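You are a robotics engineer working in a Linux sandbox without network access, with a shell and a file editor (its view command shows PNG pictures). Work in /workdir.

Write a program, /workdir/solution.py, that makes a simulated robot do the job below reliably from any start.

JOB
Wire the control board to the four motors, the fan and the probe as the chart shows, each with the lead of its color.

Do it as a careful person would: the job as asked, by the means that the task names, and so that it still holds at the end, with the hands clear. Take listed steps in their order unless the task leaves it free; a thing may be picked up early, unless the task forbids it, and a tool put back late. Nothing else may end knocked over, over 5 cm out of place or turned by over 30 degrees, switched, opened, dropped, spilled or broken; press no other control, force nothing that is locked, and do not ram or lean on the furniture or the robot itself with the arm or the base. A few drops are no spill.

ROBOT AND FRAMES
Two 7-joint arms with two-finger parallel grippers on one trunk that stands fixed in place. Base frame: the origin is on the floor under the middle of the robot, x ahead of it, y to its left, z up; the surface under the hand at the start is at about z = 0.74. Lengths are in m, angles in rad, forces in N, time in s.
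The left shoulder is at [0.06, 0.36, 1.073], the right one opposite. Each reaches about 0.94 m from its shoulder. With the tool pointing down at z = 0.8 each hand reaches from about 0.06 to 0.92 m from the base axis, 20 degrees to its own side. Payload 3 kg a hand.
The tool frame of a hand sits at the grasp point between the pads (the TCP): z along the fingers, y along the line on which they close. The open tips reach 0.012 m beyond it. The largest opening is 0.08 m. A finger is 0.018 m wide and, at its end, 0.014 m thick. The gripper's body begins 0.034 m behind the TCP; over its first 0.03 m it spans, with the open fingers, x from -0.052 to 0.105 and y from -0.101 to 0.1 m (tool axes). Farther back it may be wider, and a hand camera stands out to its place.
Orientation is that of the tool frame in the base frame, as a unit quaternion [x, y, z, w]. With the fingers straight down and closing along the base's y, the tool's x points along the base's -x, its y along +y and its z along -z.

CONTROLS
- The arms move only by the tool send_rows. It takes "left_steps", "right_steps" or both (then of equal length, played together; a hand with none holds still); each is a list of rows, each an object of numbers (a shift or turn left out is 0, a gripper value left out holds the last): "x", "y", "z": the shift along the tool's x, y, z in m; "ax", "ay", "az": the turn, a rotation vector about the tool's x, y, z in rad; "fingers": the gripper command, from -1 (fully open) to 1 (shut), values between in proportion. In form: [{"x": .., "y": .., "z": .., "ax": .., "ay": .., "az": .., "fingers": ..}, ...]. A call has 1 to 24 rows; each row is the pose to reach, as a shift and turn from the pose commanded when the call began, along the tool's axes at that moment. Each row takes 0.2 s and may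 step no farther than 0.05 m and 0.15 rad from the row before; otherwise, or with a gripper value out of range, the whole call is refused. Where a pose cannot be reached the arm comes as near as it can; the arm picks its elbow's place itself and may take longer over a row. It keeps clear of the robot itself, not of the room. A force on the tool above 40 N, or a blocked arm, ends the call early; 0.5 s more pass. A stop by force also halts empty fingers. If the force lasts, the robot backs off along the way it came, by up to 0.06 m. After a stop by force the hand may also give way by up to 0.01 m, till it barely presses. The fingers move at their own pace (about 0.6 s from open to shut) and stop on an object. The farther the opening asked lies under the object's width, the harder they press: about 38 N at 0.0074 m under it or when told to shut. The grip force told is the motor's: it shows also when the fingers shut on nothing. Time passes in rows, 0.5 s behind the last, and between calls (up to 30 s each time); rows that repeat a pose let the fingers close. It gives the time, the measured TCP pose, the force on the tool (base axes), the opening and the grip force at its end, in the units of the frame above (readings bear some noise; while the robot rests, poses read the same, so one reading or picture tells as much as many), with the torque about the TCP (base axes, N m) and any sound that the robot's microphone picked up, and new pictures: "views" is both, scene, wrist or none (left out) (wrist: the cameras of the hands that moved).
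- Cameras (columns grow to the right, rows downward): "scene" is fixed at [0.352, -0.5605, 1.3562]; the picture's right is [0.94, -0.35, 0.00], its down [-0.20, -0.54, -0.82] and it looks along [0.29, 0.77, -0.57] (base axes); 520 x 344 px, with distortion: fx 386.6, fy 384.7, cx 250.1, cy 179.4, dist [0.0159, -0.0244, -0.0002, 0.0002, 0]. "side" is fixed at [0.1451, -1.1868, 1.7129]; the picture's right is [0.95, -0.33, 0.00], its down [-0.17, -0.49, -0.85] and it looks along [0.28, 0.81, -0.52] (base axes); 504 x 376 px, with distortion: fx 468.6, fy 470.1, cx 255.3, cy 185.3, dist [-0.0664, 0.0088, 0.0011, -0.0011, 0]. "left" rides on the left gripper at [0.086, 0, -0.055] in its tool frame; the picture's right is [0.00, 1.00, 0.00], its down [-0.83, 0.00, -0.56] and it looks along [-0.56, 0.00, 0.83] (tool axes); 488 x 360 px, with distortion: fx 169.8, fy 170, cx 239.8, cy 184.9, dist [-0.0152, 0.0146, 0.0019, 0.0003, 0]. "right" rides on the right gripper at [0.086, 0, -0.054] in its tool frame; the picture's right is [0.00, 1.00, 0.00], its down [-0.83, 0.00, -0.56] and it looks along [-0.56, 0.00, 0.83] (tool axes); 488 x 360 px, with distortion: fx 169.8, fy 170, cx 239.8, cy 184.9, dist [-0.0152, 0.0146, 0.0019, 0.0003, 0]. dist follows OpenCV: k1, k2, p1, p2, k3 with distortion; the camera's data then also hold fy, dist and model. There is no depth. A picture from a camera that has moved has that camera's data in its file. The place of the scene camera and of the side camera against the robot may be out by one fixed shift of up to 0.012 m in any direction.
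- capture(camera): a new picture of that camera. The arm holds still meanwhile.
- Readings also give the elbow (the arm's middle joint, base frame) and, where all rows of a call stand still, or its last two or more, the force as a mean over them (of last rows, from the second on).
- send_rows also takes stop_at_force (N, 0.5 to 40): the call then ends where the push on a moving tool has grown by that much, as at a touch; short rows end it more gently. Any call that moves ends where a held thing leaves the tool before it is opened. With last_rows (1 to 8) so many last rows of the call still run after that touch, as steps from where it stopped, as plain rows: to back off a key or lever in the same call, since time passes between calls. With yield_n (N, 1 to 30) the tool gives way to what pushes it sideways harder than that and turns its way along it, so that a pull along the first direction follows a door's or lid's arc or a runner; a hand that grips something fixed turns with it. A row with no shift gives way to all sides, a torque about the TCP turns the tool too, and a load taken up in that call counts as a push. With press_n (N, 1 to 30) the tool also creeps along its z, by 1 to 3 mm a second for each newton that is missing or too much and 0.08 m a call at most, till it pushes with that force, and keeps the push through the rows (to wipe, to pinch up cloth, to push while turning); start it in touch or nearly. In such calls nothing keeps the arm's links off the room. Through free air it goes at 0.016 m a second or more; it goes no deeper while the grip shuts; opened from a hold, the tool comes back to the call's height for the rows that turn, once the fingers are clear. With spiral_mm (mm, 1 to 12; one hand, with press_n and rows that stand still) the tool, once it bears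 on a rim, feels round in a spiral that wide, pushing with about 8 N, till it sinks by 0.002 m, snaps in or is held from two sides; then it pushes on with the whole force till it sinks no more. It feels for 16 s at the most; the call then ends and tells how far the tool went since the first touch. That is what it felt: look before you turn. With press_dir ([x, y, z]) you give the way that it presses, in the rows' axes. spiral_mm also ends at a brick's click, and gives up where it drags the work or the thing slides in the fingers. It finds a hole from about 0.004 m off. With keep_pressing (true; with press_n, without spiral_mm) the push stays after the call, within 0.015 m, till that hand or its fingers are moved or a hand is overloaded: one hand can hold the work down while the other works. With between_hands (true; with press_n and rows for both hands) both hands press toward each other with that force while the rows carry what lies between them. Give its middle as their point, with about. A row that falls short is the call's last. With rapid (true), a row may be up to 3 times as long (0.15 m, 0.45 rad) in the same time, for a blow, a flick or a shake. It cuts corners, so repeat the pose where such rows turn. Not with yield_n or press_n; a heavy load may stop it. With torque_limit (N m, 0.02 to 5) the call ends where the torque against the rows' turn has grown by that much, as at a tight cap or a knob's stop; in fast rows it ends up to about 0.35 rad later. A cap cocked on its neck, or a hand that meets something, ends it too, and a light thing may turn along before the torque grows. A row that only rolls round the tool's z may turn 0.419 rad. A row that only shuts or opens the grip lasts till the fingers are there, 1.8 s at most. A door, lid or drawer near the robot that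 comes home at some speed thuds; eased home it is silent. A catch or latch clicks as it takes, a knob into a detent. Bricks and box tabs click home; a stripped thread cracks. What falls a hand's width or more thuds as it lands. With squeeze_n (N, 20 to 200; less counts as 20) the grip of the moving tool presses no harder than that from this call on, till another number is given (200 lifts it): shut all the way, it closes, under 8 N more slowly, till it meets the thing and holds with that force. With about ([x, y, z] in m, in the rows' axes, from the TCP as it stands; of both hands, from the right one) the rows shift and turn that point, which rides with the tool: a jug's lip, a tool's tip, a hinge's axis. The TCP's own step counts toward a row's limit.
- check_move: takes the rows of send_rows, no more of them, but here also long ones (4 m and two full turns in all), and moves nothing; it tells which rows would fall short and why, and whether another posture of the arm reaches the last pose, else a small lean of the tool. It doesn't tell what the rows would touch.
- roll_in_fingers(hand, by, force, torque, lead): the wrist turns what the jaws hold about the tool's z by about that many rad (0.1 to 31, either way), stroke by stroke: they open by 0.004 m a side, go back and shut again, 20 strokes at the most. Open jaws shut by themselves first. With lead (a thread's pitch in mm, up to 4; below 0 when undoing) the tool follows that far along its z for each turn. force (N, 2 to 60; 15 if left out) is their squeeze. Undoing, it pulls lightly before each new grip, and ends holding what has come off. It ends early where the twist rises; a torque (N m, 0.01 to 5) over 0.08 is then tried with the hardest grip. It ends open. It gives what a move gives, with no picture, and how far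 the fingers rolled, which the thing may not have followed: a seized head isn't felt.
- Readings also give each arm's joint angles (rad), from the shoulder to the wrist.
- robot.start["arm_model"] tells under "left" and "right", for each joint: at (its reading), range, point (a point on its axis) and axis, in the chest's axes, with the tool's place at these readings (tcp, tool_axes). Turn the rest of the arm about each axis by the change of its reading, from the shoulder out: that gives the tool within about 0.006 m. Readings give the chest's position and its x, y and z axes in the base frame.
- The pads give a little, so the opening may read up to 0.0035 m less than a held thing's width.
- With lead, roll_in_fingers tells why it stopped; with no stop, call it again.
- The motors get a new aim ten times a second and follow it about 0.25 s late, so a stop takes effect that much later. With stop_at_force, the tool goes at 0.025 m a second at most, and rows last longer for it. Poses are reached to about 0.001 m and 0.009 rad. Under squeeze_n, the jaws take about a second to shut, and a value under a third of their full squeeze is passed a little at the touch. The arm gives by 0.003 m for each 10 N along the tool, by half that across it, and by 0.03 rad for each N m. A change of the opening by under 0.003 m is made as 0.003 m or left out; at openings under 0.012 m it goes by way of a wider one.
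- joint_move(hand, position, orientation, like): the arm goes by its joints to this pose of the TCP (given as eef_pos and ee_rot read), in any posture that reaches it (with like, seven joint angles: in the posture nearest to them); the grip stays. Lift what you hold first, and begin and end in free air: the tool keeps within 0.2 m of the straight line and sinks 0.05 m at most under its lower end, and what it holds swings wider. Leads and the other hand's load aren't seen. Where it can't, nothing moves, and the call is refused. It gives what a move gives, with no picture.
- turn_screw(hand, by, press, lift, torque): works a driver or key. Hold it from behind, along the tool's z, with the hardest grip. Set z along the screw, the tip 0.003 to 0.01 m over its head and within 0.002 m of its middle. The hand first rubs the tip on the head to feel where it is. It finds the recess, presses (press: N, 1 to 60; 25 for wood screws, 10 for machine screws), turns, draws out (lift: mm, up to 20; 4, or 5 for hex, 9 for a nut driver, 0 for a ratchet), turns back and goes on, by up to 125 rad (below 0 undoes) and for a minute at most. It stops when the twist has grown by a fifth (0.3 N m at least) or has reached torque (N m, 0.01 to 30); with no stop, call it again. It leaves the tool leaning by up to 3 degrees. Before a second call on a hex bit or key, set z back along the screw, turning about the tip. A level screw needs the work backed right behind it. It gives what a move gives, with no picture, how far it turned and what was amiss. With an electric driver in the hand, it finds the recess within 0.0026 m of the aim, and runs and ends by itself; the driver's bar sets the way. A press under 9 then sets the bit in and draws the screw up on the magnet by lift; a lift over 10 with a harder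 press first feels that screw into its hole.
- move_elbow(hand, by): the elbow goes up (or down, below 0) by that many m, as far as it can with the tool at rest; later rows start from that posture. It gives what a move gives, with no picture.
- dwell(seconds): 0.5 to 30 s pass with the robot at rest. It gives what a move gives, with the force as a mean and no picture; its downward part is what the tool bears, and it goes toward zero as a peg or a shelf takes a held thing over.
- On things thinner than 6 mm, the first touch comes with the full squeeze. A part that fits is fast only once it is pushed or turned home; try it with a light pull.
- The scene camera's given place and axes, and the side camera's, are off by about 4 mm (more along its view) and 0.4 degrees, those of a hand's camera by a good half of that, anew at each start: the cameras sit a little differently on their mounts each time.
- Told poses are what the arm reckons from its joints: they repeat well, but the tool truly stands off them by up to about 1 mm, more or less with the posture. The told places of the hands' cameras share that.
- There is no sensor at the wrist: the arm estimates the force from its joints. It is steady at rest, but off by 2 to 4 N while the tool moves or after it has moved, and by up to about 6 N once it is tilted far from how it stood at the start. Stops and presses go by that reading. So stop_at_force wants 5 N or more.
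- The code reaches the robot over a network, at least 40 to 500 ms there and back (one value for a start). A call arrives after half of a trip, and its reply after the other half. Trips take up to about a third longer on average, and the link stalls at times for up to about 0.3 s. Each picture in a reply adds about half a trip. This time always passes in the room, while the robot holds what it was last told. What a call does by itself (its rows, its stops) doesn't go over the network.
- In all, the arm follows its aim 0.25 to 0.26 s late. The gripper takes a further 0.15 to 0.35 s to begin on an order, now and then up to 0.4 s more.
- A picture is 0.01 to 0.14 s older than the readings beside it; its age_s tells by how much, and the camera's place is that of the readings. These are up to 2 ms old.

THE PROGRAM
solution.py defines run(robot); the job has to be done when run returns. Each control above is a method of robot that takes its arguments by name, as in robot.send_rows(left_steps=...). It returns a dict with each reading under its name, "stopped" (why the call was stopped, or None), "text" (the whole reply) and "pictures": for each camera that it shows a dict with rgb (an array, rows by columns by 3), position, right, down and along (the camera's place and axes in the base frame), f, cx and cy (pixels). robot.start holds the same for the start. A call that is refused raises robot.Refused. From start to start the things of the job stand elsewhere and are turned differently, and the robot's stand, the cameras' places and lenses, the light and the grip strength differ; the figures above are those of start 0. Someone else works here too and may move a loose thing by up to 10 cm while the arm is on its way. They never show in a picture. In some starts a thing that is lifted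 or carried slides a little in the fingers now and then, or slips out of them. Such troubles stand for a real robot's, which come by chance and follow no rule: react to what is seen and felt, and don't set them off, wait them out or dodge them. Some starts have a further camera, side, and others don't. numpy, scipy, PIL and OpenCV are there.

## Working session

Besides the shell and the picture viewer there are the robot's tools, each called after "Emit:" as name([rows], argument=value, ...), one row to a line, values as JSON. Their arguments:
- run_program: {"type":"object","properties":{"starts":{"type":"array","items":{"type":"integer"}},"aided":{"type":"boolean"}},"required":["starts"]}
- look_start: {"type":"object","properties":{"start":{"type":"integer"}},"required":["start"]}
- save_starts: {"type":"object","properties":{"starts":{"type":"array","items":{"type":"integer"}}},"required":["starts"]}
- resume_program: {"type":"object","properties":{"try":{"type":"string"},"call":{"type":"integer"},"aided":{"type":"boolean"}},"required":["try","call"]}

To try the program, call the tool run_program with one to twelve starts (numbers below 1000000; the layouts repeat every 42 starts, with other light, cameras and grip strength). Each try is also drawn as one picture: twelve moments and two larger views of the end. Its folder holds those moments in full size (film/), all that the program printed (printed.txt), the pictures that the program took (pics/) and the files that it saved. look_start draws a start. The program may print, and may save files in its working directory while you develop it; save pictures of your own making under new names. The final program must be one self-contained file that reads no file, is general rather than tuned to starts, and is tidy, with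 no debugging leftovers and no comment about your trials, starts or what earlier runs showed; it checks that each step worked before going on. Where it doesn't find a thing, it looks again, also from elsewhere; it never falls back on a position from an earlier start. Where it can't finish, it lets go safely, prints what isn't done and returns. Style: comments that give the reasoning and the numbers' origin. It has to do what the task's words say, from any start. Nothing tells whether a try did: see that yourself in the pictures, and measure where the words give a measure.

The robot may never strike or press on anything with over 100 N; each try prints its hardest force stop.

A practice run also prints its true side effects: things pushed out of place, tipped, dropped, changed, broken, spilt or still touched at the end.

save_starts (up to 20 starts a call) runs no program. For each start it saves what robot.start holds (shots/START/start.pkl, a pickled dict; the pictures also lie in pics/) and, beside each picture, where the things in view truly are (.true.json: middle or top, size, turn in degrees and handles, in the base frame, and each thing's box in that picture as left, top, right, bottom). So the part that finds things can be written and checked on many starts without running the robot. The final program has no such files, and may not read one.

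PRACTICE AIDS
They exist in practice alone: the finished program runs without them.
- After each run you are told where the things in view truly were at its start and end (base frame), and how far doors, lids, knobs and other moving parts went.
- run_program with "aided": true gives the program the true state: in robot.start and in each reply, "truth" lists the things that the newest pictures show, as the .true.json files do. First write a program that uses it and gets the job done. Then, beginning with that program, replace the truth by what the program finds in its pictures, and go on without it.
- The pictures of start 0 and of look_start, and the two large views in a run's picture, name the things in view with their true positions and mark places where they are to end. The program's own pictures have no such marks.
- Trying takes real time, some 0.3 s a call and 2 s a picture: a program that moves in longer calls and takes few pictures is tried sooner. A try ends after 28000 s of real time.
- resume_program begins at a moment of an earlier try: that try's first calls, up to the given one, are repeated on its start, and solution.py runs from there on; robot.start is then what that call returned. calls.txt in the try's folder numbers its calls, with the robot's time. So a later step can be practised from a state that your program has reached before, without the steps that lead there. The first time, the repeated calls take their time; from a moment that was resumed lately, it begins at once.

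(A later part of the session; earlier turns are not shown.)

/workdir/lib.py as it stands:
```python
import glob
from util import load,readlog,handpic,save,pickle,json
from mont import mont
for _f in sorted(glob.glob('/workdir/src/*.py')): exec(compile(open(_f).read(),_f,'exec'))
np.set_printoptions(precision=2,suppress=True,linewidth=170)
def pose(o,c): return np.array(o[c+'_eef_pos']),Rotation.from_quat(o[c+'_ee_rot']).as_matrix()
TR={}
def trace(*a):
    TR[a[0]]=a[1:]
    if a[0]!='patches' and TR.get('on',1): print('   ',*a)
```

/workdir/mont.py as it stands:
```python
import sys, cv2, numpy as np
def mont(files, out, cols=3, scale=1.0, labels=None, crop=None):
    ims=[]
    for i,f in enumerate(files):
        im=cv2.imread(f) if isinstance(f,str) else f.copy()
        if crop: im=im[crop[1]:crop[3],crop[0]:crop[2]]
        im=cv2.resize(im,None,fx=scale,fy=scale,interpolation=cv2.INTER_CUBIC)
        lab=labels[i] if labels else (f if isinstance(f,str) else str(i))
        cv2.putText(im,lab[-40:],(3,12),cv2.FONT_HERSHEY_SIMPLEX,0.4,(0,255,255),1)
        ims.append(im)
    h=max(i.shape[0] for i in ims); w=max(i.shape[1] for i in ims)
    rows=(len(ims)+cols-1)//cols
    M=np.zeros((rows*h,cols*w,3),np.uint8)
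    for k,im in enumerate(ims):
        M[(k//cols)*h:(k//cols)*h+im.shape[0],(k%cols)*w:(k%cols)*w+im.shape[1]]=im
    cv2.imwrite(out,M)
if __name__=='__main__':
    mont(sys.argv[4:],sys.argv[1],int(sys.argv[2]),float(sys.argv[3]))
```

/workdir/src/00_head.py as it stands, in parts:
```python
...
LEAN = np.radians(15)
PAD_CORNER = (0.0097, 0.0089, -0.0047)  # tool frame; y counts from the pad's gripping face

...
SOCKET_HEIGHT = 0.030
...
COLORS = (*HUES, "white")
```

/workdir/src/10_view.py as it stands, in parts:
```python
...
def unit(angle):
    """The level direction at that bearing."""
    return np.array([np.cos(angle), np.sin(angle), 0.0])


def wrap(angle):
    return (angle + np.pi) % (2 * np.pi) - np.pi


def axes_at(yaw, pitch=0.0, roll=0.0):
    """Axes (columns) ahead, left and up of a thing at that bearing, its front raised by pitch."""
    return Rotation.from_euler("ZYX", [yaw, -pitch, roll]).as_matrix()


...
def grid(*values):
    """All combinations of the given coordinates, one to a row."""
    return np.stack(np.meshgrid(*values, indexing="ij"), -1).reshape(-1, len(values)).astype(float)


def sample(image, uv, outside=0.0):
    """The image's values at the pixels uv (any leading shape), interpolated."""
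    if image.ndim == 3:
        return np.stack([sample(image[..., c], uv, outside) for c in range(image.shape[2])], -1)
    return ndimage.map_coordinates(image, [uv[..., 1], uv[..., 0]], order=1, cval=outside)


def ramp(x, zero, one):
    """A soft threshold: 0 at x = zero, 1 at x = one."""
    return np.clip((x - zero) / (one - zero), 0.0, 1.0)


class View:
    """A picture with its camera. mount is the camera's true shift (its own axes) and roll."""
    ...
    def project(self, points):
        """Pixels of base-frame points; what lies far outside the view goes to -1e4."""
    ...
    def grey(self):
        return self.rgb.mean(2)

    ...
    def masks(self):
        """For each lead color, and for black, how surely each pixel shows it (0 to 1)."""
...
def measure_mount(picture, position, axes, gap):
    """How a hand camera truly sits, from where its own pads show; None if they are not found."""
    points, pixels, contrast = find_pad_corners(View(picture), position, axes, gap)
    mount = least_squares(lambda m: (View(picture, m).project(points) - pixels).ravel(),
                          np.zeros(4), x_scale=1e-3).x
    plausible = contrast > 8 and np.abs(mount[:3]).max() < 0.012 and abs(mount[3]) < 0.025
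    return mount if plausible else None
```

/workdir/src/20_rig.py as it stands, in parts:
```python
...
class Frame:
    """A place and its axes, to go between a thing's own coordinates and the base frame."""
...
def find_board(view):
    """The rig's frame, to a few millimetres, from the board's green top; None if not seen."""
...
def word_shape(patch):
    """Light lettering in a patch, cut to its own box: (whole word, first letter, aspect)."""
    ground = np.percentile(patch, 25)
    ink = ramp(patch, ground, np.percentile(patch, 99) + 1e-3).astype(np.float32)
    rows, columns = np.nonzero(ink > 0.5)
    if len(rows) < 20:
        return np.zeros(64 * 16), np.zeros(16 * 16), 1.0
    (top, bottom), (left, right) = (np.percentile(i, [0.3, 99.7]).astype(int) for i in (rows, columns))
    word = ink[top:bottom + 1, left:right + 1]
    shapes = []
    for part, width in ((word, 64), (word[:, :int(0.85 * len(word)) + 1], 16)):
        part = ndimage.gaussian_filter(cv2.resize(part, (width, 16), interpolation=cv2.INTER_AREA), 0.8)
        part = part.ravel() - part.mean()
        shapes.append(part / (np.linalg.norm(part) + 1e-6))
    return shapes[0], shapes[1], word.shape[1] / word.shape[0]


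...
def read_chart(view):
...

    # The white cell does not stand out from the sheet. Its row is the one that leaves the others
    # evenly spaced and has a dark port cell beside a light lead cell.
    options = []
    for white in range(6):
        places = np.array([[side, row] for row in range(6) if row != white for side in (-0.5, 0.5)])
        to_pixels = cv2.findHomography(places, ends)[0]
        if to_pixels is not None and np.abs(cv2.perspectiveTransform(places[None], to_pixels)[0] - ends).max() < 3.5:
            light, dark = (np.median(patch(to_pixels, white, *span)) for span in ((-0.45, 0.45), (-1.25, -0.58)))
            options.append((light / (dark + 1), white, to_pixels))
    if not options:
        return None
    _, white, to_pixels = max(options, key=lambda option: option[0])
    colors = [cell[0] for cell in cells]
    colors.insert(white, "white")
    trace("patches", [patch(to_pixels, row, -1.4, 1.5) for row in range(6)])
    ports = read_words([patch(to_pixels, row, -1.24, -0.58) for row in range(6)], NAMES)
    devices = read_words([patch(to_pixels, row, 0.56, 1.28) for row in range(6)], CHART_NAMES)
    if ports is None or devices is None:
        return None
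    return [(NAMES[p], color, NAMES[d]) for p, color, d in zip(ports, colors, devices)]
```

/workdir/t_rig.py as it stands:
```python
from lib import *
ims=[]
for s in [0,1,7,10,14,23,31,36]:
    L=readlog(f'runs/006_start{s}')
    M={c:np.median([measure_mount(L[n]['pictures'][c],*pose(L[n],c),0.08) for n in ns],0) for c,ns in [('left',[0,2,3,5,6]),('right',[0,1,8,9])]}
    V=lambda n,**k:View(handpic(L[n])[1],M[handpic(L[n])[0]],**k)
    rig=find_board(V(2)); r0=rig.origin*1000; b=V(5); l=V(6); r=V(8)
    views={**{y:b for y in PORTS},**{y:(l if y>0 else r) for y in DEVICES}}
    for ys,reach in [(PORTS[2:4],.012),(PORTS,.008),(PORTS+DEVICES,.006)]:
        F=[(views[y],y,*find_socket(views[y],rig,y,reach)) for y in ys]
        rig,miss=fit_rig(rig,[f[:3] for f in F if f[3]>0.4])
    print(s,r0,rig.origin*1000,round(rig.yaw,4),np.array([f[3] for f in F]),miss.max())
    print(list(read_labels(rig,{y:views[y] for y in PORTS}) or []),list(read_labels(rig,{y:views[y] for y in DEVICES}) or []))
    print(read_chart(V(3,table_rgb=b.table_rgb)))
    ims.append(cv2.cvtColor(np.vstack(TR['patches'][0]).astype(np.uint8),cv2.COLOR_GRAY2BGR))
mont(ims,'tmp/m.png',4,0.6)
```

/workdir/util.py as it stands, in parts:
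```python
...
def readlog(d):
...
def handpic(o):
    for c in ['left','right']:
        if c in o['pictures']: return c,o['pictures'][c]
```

View /workdir/tmp/m.png

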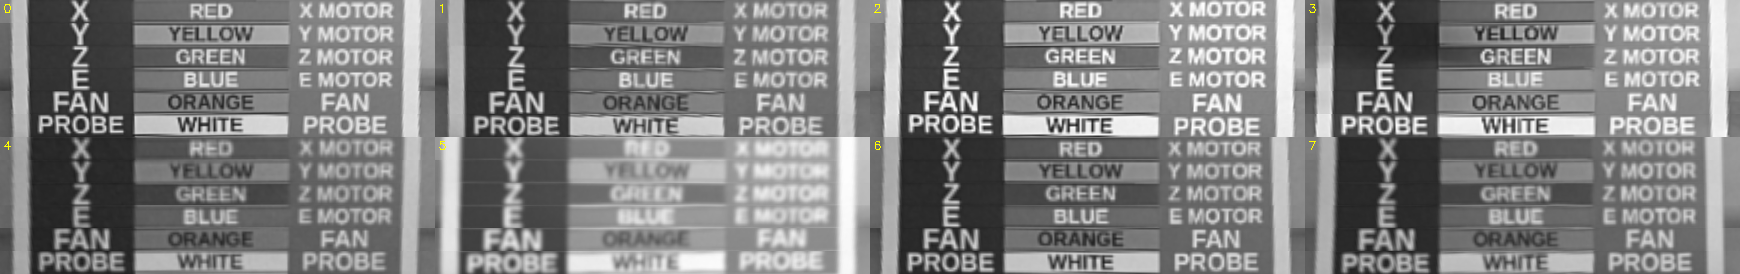

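```bash
cd /workdir; python3 - <<'EOF'
s=open('src/20_rig.py').read()
s=s.replace('''    ground = np.percentile(patch, 25)
    ink = ramp(patch, ground, np.percentile(patch, 99) + 1e-3).astype(np.float32)
''','''    # A light margin that reaches into the patch fills whole rows or columns; letters don't.
    patch = patch - np.maximum(np.percentile(patch, 10, axis=1)[:, None], patch.min(0)[None, :])
    ink = ramp(patch, np.percentile(patch, 25), np.percentile(patch, 99) + 1e-3).astype(np.float32)
''')
s=s.replace("row, -1.24, -0.58)","row, -1.17, -0.55)").replace("row, 0.56, 1.28)","row, 0.55, 1.19)").replace("(-1.25, -0.58)","(-1.15, -0.58)")
open('src/20_rig.py','w').write(s)
s=open('src/00_head.py').read()
s=s.replace("(0.0097, 0.0089, -0.0047)","(0.0098, 0.0089, -0.0053)")
s+='''
# A plug, measured in close-ups. Its frame: origin in the middle of the colored body, x to the nose.
BODY = np.array([0.014, 0.008, 0.007])  # half sizes
NOSE_LENGTH = 0.009
TIP = BODY[0] + NOSE_LENGTH
SLEEVE_END = -0.025  # where the cord leaves the black sleeve
'''
open('src/00_head.py','w').write(s)
EOF
python3 t_rig.py | grep -B2 "^\[('\|None" | grep -v "^--" | cut -c1-140 | paste - - - | cut -c1-220
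cat > src/30_plug.py <<'EOF'


# ---------------------------------------------------------------------------------------- plugs
def crosses_body(eye, points, margin=0.0, before=np.inf):
    """Whether sight lines (plug frame) pass through the body; before=1: ahead of their points."""
    with np.errstate(divide="ignore", invalid="ignore"):
        a, b = ((side * (BODY + margin) - eye) / (points - eye) for side in (-1, 1))
    enter, leave = np.minimum(a, b).max(1), np.maximum(a, b).min(1)
    return (enter < leave) & (enter < before)


# Test points in the plug's frame: in the body, just round it, on the nose and on the sleeve.
IN_BODY = np.r_[grid([-12, -6, 0, 6, 12], [-6, 0, 6], [6]), grid([-12, 0, 12], [-6, 6], [-5])] / 1000
ROUND_BODY = np.r_[grid([-12, -4, 4, 12], [-10.5, 10.5], [-7, 8]), grid([-17, 17], [-7.5, 7.5], [-7, 8])] / 1000
ON_NOSE = grid([18, 20.5], [-2.5, 2.5], [3]) / 1000
ON_SLEEVE = grid([-22, -19.5, -17], [0], [1]) / 1000


def plug_scores(view, color, origins, yaw):
    """How much a level plug at each origin looks like the picture: 1 is a perfect match."""
    frame = Frame(origins.mean(0), yaw)
    eye = frame.local(view.position)

    def share(name, local):
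        if not len(local):
            return 0.5
        return view.at(view.masks[name], origins[:, None] + local @ frame.axes.T).mean(1)

    body = share(color, IN_BODY) - share(color, ROUND_BODY[~crosses_body(eye, ROUND_BODY, 0.001)])
    nose = share("white", ON_NOSE[~crosses_body(eye, ON_NOSE, 0.0005, 1)])
    sleeve = share("black", ON_SLEEVE[~crosses_body(eye, ON_SLEEVE, 0.0005, 1)])
    return 0.6 * body + 0.15 * nose + 0.25 * sleeve


def match_plug(view, color, near):
    """The best-matching level plug close to a point: (score, frame)."""
    best = (-1.0, near, 0.0)
    for step, turns in ((0.004, np.arange(0, 360, 15)), (0.0015, np.arange(-12, 13, 4)), (0.0006, (-3, 0, 3))):
        steps = np.arange(-2, 3) * step
        origins = best[1] + grid(steps, steps, [0])
        for yaw in best[2] + np.radians(turns):
            scores = plug_scores(view, color, origins, yaw)
            if scores.max() > best[0]:
                best = (scores.max(), origins[scores.argmax()], yaw)
    return best[0], Frame(*best[1:])


def in_sight(view, points, margin=0):
    """Whether points show in the part of a hand's picture that its fingers never cover."""
    u, v = np.moveaxis(view.project(points), -1, 0)
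    return (u > margin) & (u < view.grey.shape[1] - 1 - margin) & (v > margin) & (v < FINGER_ROW - margin)


def find_plugs(view, rig, color):
    """The loose plugs of that color on the bench as (score, frame), best first."""
    step = 0.003
    xs, ys = np.arange(-0.42, 0.08, step), np.arange(-0.62, 0.62, step)
    local = grid(xs, ys, [BODY[2] - SOCKET_HEIGHT])
    points = rig.point(local)
    usable = in_sight(view, points) & ((local[:, 0] < PLANK[0] - 0.004) | (np.abs(local[:, 1]) > PLANK[1]))
    cover = np.zeros(len(points))
    cover[usable] = view.at(view.masks[color], points[usable])
    # Blurred by 5 mm, a 16 mm body keeps 0.85 of its color and a 4 mm cord only a third.
    cover = ndimage.gaussian_filter(cover.reshape(len(xs), -1), 0.005 / step).ravel()
    found = []
    for _ in range(8):
        if cover.max() < 0.5:
            break
        near = points[cover.argmax()]
        cover[np.linalg.norm(points - near, axis=1) < 0.018] = 0
        found.append(match_plug(view, color, near))
    plugs = []
    for score, frame in sorted(found, key=lambda item: -item[0]):
        if score > 0.2 and all(np.linalg.norm(frame.origin - other.origin) > 0.014 for _, other in plugs):
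            plugs.append((score, frame))
    return plugs


def outline(eye, half):
    """Points on the edges that bound a box as seen from eye, and those edges' directions."""
    points, directions = [], []
    for k in range(3):
        i, j = (k + 1) % 3, (k + 2) % 3
        for a, b in grid([-1, 1], [-1, 1]):
            if (a * eye[i] > half[i]) != (b * eye[j] > half[j]):
                for t in np.linspace(-0.75, 0.75, 6):
                    point = np.zeros(3)
                    point[[i, j, k]] = a * half[i], b * half[j], t * half[k]
                    points.append(point)
                    directions.append(np.eye(3)[k])
    return np.array(points), np.array(directions)


def fit_outline(view, color, frame_of, spread, reaches):
    """Fit the body's outline to the picture's edges.

    frame_of(x) gives the plug's frame for the unknowns x, which are 0 give or take spread;
    reaches lists how many pixels to search in each round. Gives (x, share of edge points met).
    """
    x = np.zeros(len(spread))
    mask = view.masks[color]
    for reach in reaches:
        frame = frame_of(x)
        local, directions = outline(frame.local(view.position), BODY - EDGE_ROUNDING)
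        uv = view.project(frame.point(local))
        normals = (view.project(frame.point(local + 0.001 * directions)) - uv)[:, ::-1] * [1, -1]
        normals /= np.linalg.norm(normals, axis=1, keepdims=True) + 1e-9
        normals *= np.sign(((uv - view.project(frame.origin)) * normals).sum(1))[:, None]
        steps = np.arange(-reach, reach + 0.01, 0.125)

        def profile(image, offset):
            return sample(image, uv[:, None] + (steps[:, None] + offset) * normals[:, None])

        # An edge is a jump in the picture with the plug's color inside it and not outside.
        jump = np.linalg.norm(profile(view.balanced, 0.75) - profile(view.balanced, -0.75), axis=2)
        leaves = profile(mask, -2.0) * (1 - np.minimum(profile(mask, 2.0), profile(mask, 3.5)))
        strength = ndimage.gaussian_filter1d(jump, 4, axis=1) * ramp(leaves, 0.1, 0.5)
        edge = uv + steps[strength.argmax(1), None] * normals
        seen = strength.max(1) > 0.08

        def misses(x):
            return seen * ((view.project(frame_of(x).point(local)) - edge) * normals).sum(1)

        x = least_squares(lambda x: np.r_[misses(x) / 0.7, x / spread], x, loss="soft_l1", x_scale=spread).x
    return x, np.mean(seen & (np.abs(misses(x)) < 1.2))


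def refine_lying(view, color, plug):
    """A plug that lies on the bench, placed to a fraction of a millimetre: (frame, share met)."""
    def frame_of(x):
        return Frame(plug.origin + [x[0], x[1], 0.0], plug.yaw + x[2])
    x, met = fit_outline(view, color, frame_of, np.array([0.002, 0.002, 0.1]), (3.5, 2))
    return frame_of(x), met


def refine_held(view, color, plug):
    """A plug between the pads, which leave it free only to slide and tip: (frame, share met)."""
    def frame_of(x):
        return Frame(plug.origin + axes_at(plug.yaw) @ x[:3], plug.yaw + x[3], plug.pitch + x[4])
    x, met = fit_outline(view, color, frame_of, np.array([0.001, 0.0006, 0.002, 0.02, 0.05]), (7, 4, 2))
    return frame_of(x), met
EOF
cat >> src/00_head.py <<'EOF'
EDGE_ROUNDING = 0.0003  # the rounded edges pull the outline in by this much
PLANK = (-0.008, 0.365)  # front edge and half length of the plank under the rig
FINGER_ROW = 222  # the fingertips begin past this row of a hand's picture
EOF
cat >> lib.py <<'EOF'
import itertools,time
def draw(im,v,fr,col=(0,255,255),Z=1,o=(0,0),half=None):
    half=BODY if half is None else half
    V=grid([-1,1],[-1,1],[-1,1])*half
    uv=(v.project(fr.point(np.r_[V,[[0,0,0.007],[TIP,0,0.004]]]))-o+.5)*Z-.5
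    P=lambda i:tuple(np.round(uv[i]).astype(int).tolist())
    for i in range(8):
        for j in range(i):
            if bin(i^j).count('1')==1: cv2.line(im,P(i),P(j),col,1)
    cv2.line(im,P(8),P(9),col,1)
def zoom(v,fr,Z=3,r=40,txt=''):
    o=np.round(v.project(fr.origin)).astype(int)-r
    im=cv2.getRectSubPix(np.ascontiguousarray(v.pixels[:,:,::-1]),(2*r,2*r),(float(o[0]+r-.5),float(o[1]+r-.5)))
    im=cv2.resize(im,None,fx=Z,fy=Z,interpolation=cv2.INTER_CUBIC); draw(im,v,fr,Z=Z,o=o)
    return im[::-1,::-1].copy()
def true_plugs(T):
    out=[]
    for t in T:
        if 'plug' in t['name'] and 'white' not in t['name']:
            y=np.radians(t['yaw']+90); out.append((t['name'].split()[0],Frame(t['centre']-0.0045*unit(y),y)))
        if t['name']=='white lead':
            e=np.array(sorted(sorted(t['corners'])[2:],key=lambda c:c[1])); d=e[1]-e[0]; y=np.arctan2(-d[0],d[1])
            out+=[('white',Frame(q+0.0198*unit(y),y)) for q in e]
    return out
EOF
cat > t_plug.py <<'EOF'
from lib import *
ims=[];lab=[];good=[];bad=[]
for s in [0,1,7,10,14,23,31,36]:
    L=readlog(f'runs/006_start{s}'); T=true_plugs(L[0]['truth'])
    M={c:np.median([measure_mount(L[n]['pictures'][c],*pose(L[n],c),0.08) for n in ns],0) for c,ns in [('left',[0,2,3,5,6]),('right',[0,1,8,9])]}
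    V=lambda n,**k:View(handpic(L[n])[1],M[handpic(L[n])[0]],**k)
    rig=find_board(V(2))
    for n in [9,10]:
        v=V(n); t=time.time()
        for c in COLORS:
            F=find_plugs(v,rig,c); Tc=[f for k,f in T if k==c]
            for sc,f in F:
                q=min(Tc,key=lambda q:np.linalg.norm(q.origin-f.origin)); e=np.linalg.norm(q.origin-f.origin)*1000; a=abs(np.degrees(wrap(q.yaw-f.yaw)))
                (good if e<8 and a<25 else bad).append((s,n,c,round(sc,2),round(e),round(a),round(abs(f.origin[1]-v.position[1]),2)))
            for q in Tc:
                if in_sight(v,q.origin,15) and not any(np.linalg.norm(q.origin-f.origin)<.01 for _,f in F): print('missed',s,n,c)
        t=time.time()-t
    for c,(a,b,d) in [('red',(11,13,17)),('white',(19,21,25))]:
        v=V(a); h=handpic(L[a])[0]; sc,f=min(find_plugs(v,rig,c),key=lambda f:np.linalg.norm(f[1].origin-pose(L[a],h)[0]))
        f,met=refine_lying(v,c,f); q=min([f for k,f in T if k==c],key=lambda q:np.linalg.norm(q.origin-f.origin))
        ims.append(zoom(v,f,r=30,Z=4)); lab.append(f'{s} {sc:.2f} {met:.2f}')
        p0,R0=pose(L[b],h); loc=R0.T@(f.origin-p0); loc[1]=0; p1,R1=pose(L[d],h); g=Frame(p1+R1@loc,0); v=V(d); g2,met2=refine_held(v,c,g)
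        ims.append(zoom(v,g2,r=30,Z=4)); lab.append(f'{met2:.2f}')
        print(s,c,(f.origin-q.origin)*1000,round(np.degrees(f.yaw-q.yaw),1),'held',(g2.origin-g.origin)*1000,np.degrees([g2.yaw,g2.pitch]),round(t,2))
G=np.array([g[3:] for g in good],float); print(len(G),np.percentile(G,[0,5,50,95,100],axis=0)); print(sorted(good,key=lambda g:g[3])[:5]); print([tuple(map(str,b)) for b in bad])
mont(ims,'tmp/m.png',8,1,labels=lab)
EOF
python3 t_plug.py
```

```text
    read [0 1 2 3 4 5] 1.271016450318687 1.9489816499034005	    read [0 1 2 3 4 5] 1.3945887972066966 0.5792708396911619	[('X', 'red', 'X'), ('Y', 'yellow', 'Y'), ('Z', 'green', 'Z'), ('E', 'blue', 'E'), ('FAN', 'orange'
    read [0 1 2 3 4 5] 1.2779891772038214 1.8470526734077315	    read [0 1 2 3 4 5] 1.2027342124430953 0.5179840326309204	[('X', 'red', 'X'), ('Y', 'yellow', 'Y'), ('Z', 'green', 'Z'), ('E', 'blue', 'E'), ('FAN', 'orange
    read [0 1 2 3 4 5] 1.3569877508729131 1.6233069343236208	    read [0 1 2 3 4 5] 1.3674637351038037 0.7152011394500735	[('X', 'red', 'X'), ('Y', 'yellow', 'Y'), ('Z', 'green', 'Z'), ('E', 'blue', 'E'), ('FAN', 'orange
    read [0 1 2 3 4 5] 1.2466125875104785 1.8219310613302198	    read [0 1 2 3 4 5] 1.272907154896867 0.5696321725845337	[('X', 'red', 'X'), ('Y', 'yellow', 'Y'), ('Z', 'green', 'Z'), ('E', 'blue', 'E'), ('FAN', 'orange'
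    read [0 1 2 3 4 5] 1.2143104463209033 1.6209227433046791	    read [0 1 2 3 4 5] 0.9923789123679106 0.27739012241363525	[('X', 'red', 'X'), ('Y', 'yellow', 'Y'), ('Z', 'green', 'Z'), ('E', 'blue', 'E'), ('FAN', 'orang
    read [0 1 2 3 4 5] 1.2290939656349242 1.4493609398776028	    read [0 1 2 3 4 5] 0.86516148708049 0.1043663024902346	None
    read [0 1 2 3 4 5] 1.2031489997495532 1.7830513715744023	    read [0 1 2 3 4 5] 1.184035954157142 0.35874295234680154	[('X', 'red', 'X'), ('Y', 'yellow', 'Y'), ('Z', 'green', 'Z'), ('E', 'blue', 'E'), ('FAN', 'orange
    read [0 1 2 3 4 5] 1.2376605400875484 1.470186313414773	    read [0 1 2 3 4 5] 1.1883266316898957 0.32981884479522705	[('X', 'red', 'X'), ('Y', 'yellow', 'Y'), ('Z', 'green', 'Z'), ('E', 'blue', 'E'), ('FAN', 'orange
0 red [ 0.49 -0.52  0.  ] -0.3 held [-0.73 -0.28  0.71] [-0.57  0.19] 0.23
0 white [ 5.52 -2.5   0.  ] 0.4 held [-5.49 -0.15  0.11] [ 0.04 -0.35] 0.23
1 red [-1.61 -0.42  0.  ] -0.2 held [-0.4  -0.55  0.18] [-1.53 -1.27] 0.27
1 white [ 0.93 -0.82  0.  ] 0.2 held [-0.68  0.02  0.28] [0.1  0.11] 0.27
missed 7 9 white
missed 7 9 white
7 red [-0.39 -0.22  0.  ] -0.6 held [-0.01 -0.34  0.54] [-0.16 -0.29] 0.18
7 white [  2.91 -10.38   0.  ] -29.6 held [ 0.38 -4.06  2.49] [ 0.16 -0.49] 0.18
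10 red [-1.25 -0.82  0.  ] -0.2 held [-0.36 -0.86  0.43] [-2.83 -0.8 ] 0.25
10 white [-0.43 -0.7   0.  ] -0.4 held [-0.47 -0.11  0.39] [-0.02  0.09] 0.25
14 red [-0.83 -1.42  0.  ] 0.3 held [0.12 0.18 0.42] [-0.16 -0.27] 0.2
14 white [ 0.63 -1.72  0.  ] -6.8 held [-0.58  0.06  0.84] [ 0.45 -0.05] 0.2
23 red [0.71 0.19 0.  ] -0.3 held [-2.   -0.5   1.71] [-0.32 -0.48] 0.24
23 white [-1.82 -0.31  0.  ] -0.4 held [-0.06 -0.11 -0.89] [-1.36 11.8 ] 0.24
31 red [-0.32  0.23  0.  ] 0.2 held [-0.21 -0.09  0.68] [ 0.26 -1.06] 0.22
31 white [ 3.18 -2.24  0.  ] -1.3 held [-4.6  -0.17 -0.56] [-0.28  0.17] 0.22
36 red [-1.16 -0.32  0.  ] 0.2 held [-0.16  0.09  0.55] [-0.04 -1.82] 0.2
36 white [2.22 0.51 0.  ] -0.8 held [-3.1   0.01  0.31] [-0.27 -0.22] 0.2
110 [[ 0.7   0.    0.    0.  ]
 [ 0.8   0.    0.    0.01]
 [ 0.94  1.    3.    0.15]
 [ 0.99  3.    8.55  0.3 ]
 [ 1.    5.   16.    0.35]]
[(23, 10, 'blue', np.float32(0.7), 3, 1, np.float64(0.28)), (23, 10, 'blue', np.float32(0.75), 3, 4, np.float64(0.34)), (23, 10, 'yellow', np.float32(0.76), 2, 11, np.float64(0.19)), (31, 9, 'white', np.float32(0.79), 1, 5, np.float64(0.11)), (36, 10, 'blue', np.float32(0.79), 2, 2, np.float64(0.25))]
[('0', '9', 'green', '0.46', '10', '179', '0.3'), ('0', '9', 'white', '0.55', '281', '140', '0.07'), ('0', '9', 'white', '0.38', '135', '118', '0.22'), ('0', '9', 'white', '0.37', '191', '115', '0.28'), ('0', '10', 'white', '0.29', '531', '50', '0.17'), ('1', '9', 'white', '0.56', '246', '164', '0.06'), ('1', '10', 'white', '0.48', '560', '35', '0.17'), ('1', '10', 'white', '0.32', '519', '123', '0.16'), ('1', '10', 'white', '0.27', '482', '100', '0.13'), ('7', '9', 'green', '0.59', '11', '142', '0.31'), ('7', '9', 'white', '0.97', '11', '34', '0.07'), ('7', '9', 'white', '0.96', '10', '34', '0.13'),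 ('7', '9', 'white', '0.61', '38', '149', '0.13'), ('7', '9', 'white', '0.58', '201', '173', '0.07'), ('7', '9', 'white', '0.35', '196', '105', '0.34'), ('10', '9', 'white', '0.61', '155', '171', '0.07'), ('10', '9', 'white', '0.45', '221', '141', '0.34'), ('10', '9', 'white', '0.41', '172', '116', '0.29'), ('10', '10', 'white', '0.58', '552', '10', '0.16'), ('10', '10', 'white', '0.51', '13', '82', '0.38'), ('14', '9', 'white', '0.56', '230', '173', '0.06'), ('14', '10', 'blue', '0.49', '13', '117', '0.32'), ('23', '9', 'white', '0.5', '294', '164', '0.07'), ('23', '10', 'white', '0.31', '141', '123', '0.2'), ('23', '10', 'white', '0.24', '164', '50', '0.14'), ('31', '9', 'white', '0.5', '295', '176', '0.08'), ('36', '9', 'white', '0.5', '248', '155', '0.07'), ('36', '9', 'white', '0.35', '214', '147', '0.31')]
```

View /workdir/tmp/m.png

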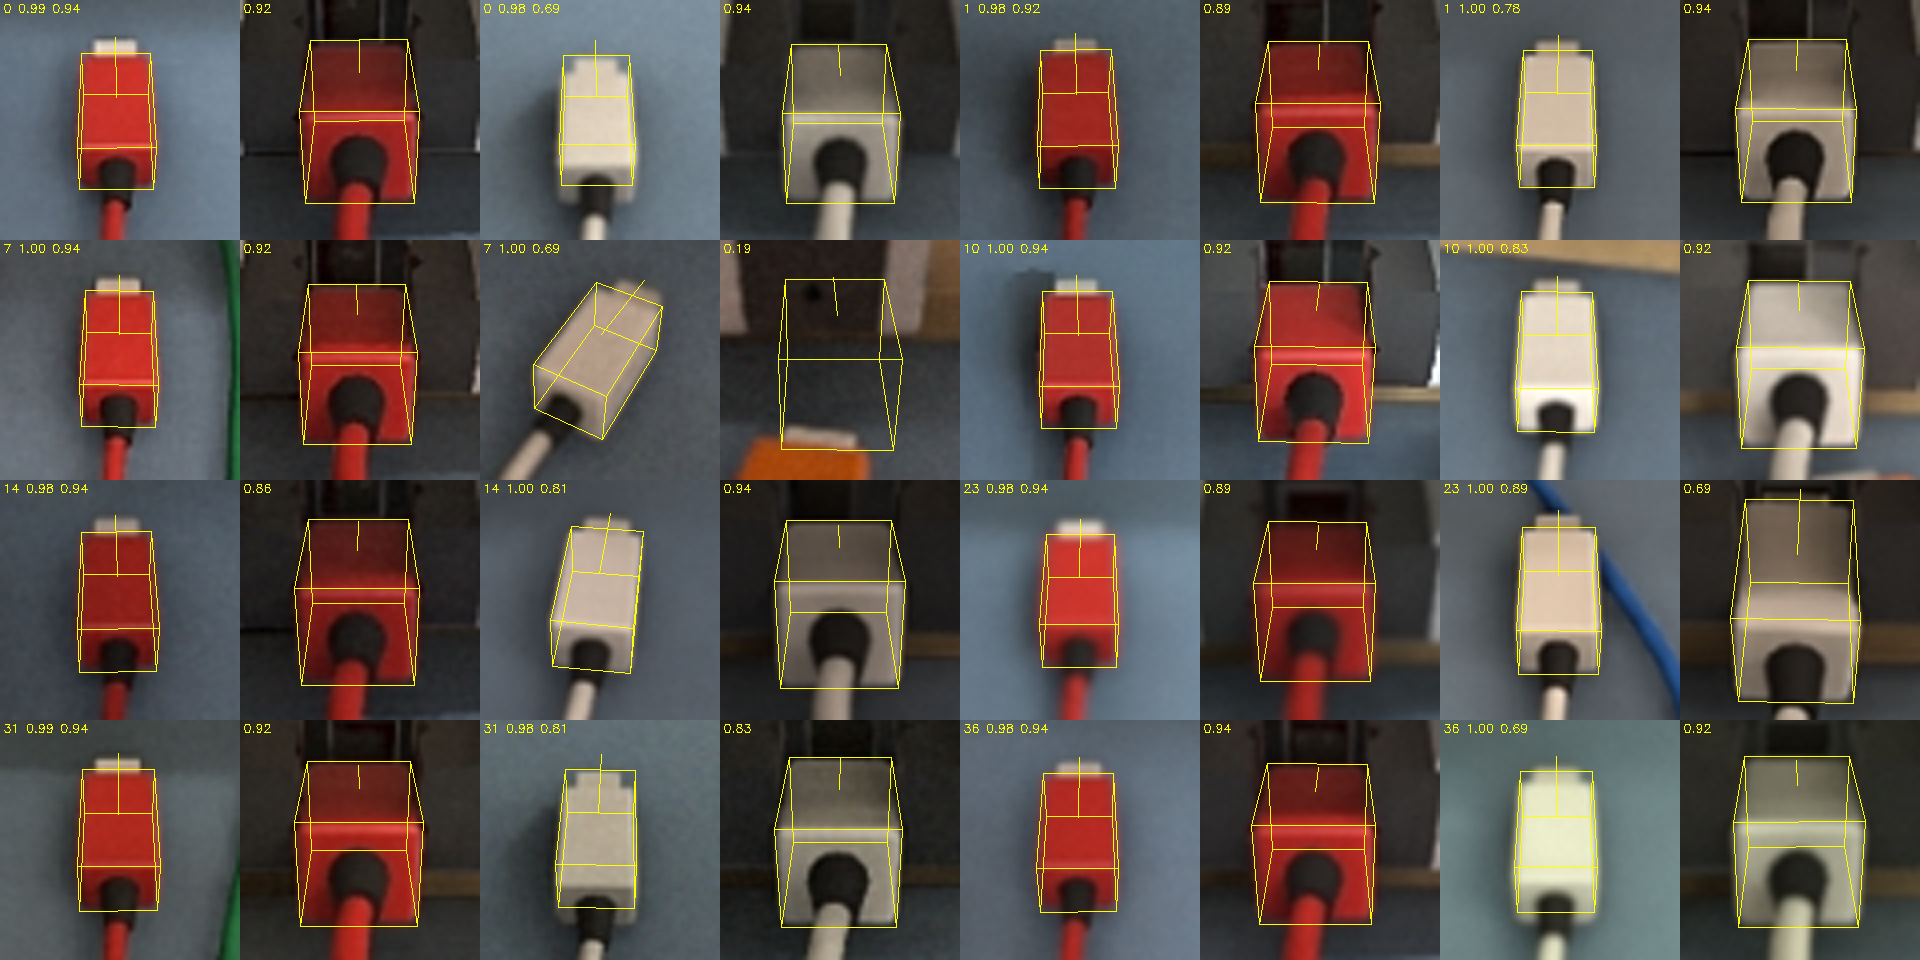

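```bash
cd /workdir; ls; wc -l src/*.py; cat src/00_head.py src/10_view.py
```

```text
ba0.py
base0.py
devlog.py
lib.py
mont.py
pics
runs
shots
show.py
solution.py
src
start0
t_plug.py
t_rig.py
tmp
util.py
   42 src/00_head.py
  140 src/10_view.py
  172 src/20_rig.py
  141 src/30_plug.py
  495 total
"""Wire a control board to four motors, a fan and a probe as the chart behind them shows."""
from functools import cached_property

import cv2
import numpy as np
from scipy import ndimage
from scipy.optimize import least_squares, linear_sum_assignment
from scipy.spatial.transform import Rotation

UP = np.array([0.0, 0.0, 1.0])

# The hand. Sizes are from the robot's description, or measured in its own camera's pictures.
LEAN = np.radians(15)
PAD_CORNER = (0.0098, 0.0089, -0.0053)  # tool frame; y counts from the pad's gripping face

# The rig, measured in rectified close-ups. Its frame: origin on the socket face in the middle of
# the board, at socket height; x into the face, y to the left, z up.
TABLE_ABOUT = 0.74
SOCKET_HEIGHT = 0.030
SOCKET_RIM = (0.0124, 0.0090)  # the thin bright rim round each socket
PORTS = (0.090, 0.054, 0.018, -0.018, -0.054, -0.090)  # y of the board's sockets
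DEVICES = (0.315, 0.245, 0.175, -0.175, -0.245, -0.315)  # y of the devices' sockets
LABEL_RISE = 0.019  # a label's middle over its socket
PCB_SIZE, PCB_MIDDLE = (0.218, 0.072), (0.044, 0.0, 0.023)
NAMES = ("X", "Y", "Z", "E", "FAN", "PROBE")
CHART_NAMES = ("X MOTOR", "Y MOTOR", "Z MOTOR", "E MOTOR", "FAN", "PROBE")

# Colors, once a picture is scaled so that the bench top reads TABLE_RGB:
# hue and its tolerance in degrees, and the saturation half way between bench or wood and plastic.
TABLE_RGB = np.array([0.90, 1.0, 1.065], np.float32)
HUES = {"red": (3, 11, 0.52), "orange": (24, 10, 0.60), "yellow": (46, 11, 0.60),
        "green": (139, 28, 0.38), "blue": (214, 14, 0.52)}
COLORS = (*HUES, "white")

# A plug, measured in close-ups. Its frame: origin in the middle of the colored body, x to the nose.
BODY = np.array([0.014, 0.008, 0.007])  # half sizes
NOSE_LENGTH = 0.009
TIP = BODY[0] + NOSE_LENGTH
SLEEVE_END = -0.025  # where the cord leaves the black sleeve
EDGE_ROUNDING = 0.0003  # the rounded edges pull the outline in by this much
PLANK = (-0.008, 0.365)  # front edge and half length of the plank under the rig
FINGER_ROW = 222  # the fingertips begin past this row of a hand's picture


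# ---------------------------------------------------------------------------- geometry, pictures
def unit(angle):
    """The level direction at that bearing."""
    return np.array([np.cos(angle), np.sin(angle), 0.0])


def wrap(angle):
    return (angle + np.pi) % (2 * np.pi) - np.pi


def axes_at(yaw, pitch=0.0, roll=0.0):
    """Axes (columns) ahead, left and up of a thing at that bearing, its front raised by pitch."""
    return Rotation.from_euler("ZYX", [yaw, -pitch, roll]).as_matrix()


def tool_axes(yaw, lean=LEAN):
    """Tool axes with the camera looking toward yaw and the fingers leaning that way."""
    return axes_at(yaw, lean) @ np.diag([-1.0, 1.0, -1.0])


def grid(*values):
    """All combinations of the given coordinates, one to a row."""
    return np.stack(np.meshgrid(*values, indexing="ij"), -1).reshape(-1, len(values)).astype(float)


def sample(image, uv, outside=0.0):
    """The image's values at the pixels uv (any leading shape), interpolated."""
    if image.ndim == 3:
        return np.stack([sample(image[..., c], uv, outside) for c in range(image.shape[2])], -1)
    return ndimage.map_coordinates(image, [uv[..., 1], uv[..., 0]], order=1, cval=outside)


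def ramp(x, zero, one):
    """A soft threshold: 0 at x = zero, 1 at x = one."""
    return np.clip((x - zero) / (one - zero), 0.0, 1.0)


class View:
    """A picture with its camera. mount is the camera's true shift (its own axes) and roll."""

    def __init__(self, picture, mount=np.zeros(4), table_rgb=None):
        told = np.array([picture["right"], picture["down"], picture["along"]], float)
        self.position = np.asarray(picture["position"], float) + mount[:3] @ told
        self.axes = axes_at(mount[3]).T @ told
        self.focal = np.array([picture["f"], picture.get("fy", picture["f"])])
        self.centre = np.array([picture["cx"], picture["cy"]])
        self.dist = np.asarray(picture.get("dist", np.zeros(5)), float)
        self.pixels = picture["rgb"]
        if table_rgb is not None:
            self.table_rgb = table_rgb

    def project(self, points):
        """Pixels of base-frame points; what lies far outside the view goes to -1e4."""
        p = (np.asarray(points) - self.position) @ self.axes.T
        x, y = (p[..., i] / np.maximum(p[..., 2], 1e-4) for i in (0, 1))
        k1, k2, p1, p2, k3 = self.dist
        r2 = x * x + y * y
        gain = 1 + r2 * (k1 + r2 * (k2 + r2 * k3))
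        bent = np.stack([x * gain + 2 * p1 * x * y + p2 * (r2 + 2 * x * x),
                         y * gain + p1 * (r2 + 2 * y * y) + 2 * p2 * x * y], -1)
        return np.where(r2[..., None] < 4.0, bent * self.focal + self.centre, -1e4)

    def at(self, image, points, outside=0.0):
        """The values that a per-pixel map has where these points appear."""
        return sample(image, self.project(points), outside)

    @cached_property
    def rgb(self):
        return self.pixels.astype(np.float32)

    @cached_property
    def grey(self):
        return self.rgb.mean(2)

    @cached_property
    def table_rgb(self):
        """The bench's color. It fills the first rows, which look down past the fingers."""
        height, width = self.grey.shape
        return np.median(self.rgb[:height * 2 // 5:2, width // 6:-width // 6:2], axis=(0, 1))

    @cached_property
    def balanced(self):
        return (self.rgb + 1) * TABLE_RGB / (self.table_rgb + 1)

    @cached_property
    def masks(self):
        """For each lead color, and for black, how surely each pixel shows it (0 to 1)."""
        hue, saturation, value = cv2.split(cv2.cvtColor(self.balanced, cv2.COLOR_RGB2HSV))
        masks = {}
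        for color, (middle, tolerance, least) in HUES.items():
            off = np.abs((hue - middle + 180) % 360 - 180)
            masks[color] = (ramp(off, tolerance + 2, tolerance - 2) * ramp(value, 0.12, 0.25)
                            * ramp(saturation, least - 0.08, least + 0.08))
        # The bench stays bluish even where it shines, white plastic is warm even in shade.
        warmth = (self.balanced[..., 0] - self.balanced[..., 2]) / value
        masks["white"] = (ramp(warmth + 0.15 * np.maximum(value - 1.2, 0), -0.04, 0.05)
                          * ramp(value, 0.7, 1.0) * ramp(saturation, 0.38, 0.28))
        masks["black"] = ramp(value, 0.75, 0.45) * ramp(warmth, -0.22, -0.08) * ramp(saturation, 0.6, 0.4)
        return masks


def find_pad_corners(view, position, axes, gap):
    """Where the corner between black pad and light finger shows: (points, pixels, contrast).

    Both edges at that corner have the finger behind them, so the background does not matter.
    """
    points, pixels, contrasts = [], [], []
    for side in (-1, 1):
        corner = np.array([PAD_CORNER[0], side * (gap / 2 + PAD_CORNER[1]), PAD_CORNER[2]])
        edges = []
        for along in ([0, 0, 1], [-1, 0, 0]):
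            line = corner + np.outer(np.linspace(0.002, 0.015, 12), along)
            uv = view.project(position + line @ axes.T)
            normal = (uv[-1] - uv[0])[::-1] * [1, -1]
            edges.append((uv, normal * side * np.sign(normal[0]) / np.linalg.norm(normal)))
        shift = np.zeros(2)
        for reach, step, half in ((18, 1.0, 1.5), (1.5, 0.1, 0.8)):
            steps = np.arange(-reach, reach + step / 2, step)
            shifts = (shift + grid(steps, steps))[:, None]
            score = 1.0
            for uv, normal in edges:
                rise = (sample(view.grey, uv + shifts + half * normal)
                        - sample(view.grey, uv + shifts - half * normal))
                score = score * np.maximum(rise.mean(1) - rise.std(1), 0)
            shift = shifts[score.argmax(), 0]
        points.append(position + axes @ corner)
        pixels.append(view.project(points[-1]) + shift)
        contrasts.append(np.sqrt(score.max()))
    return np.array(points), np.array(pixels), min(contrasts)


def measure_mount(picture, position, axes, gap):
    """How a hand camera truly sits, from where its own pads show; None if they are not found."""
    points, pixels, contrast = find_pad_corners(View(picture), position, axes, gap)
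    mount = least_squares(lambda m: (View(picture, m).project(points) - pixels).ravel(),
                          np.zeros(4), x_scale=1e-3).x
    plausible = contrast > 8 and np.abs(mount[:3]).max() < 0.012 and abs(mount[3]) < 0.025
    return mount if plausible else None
```

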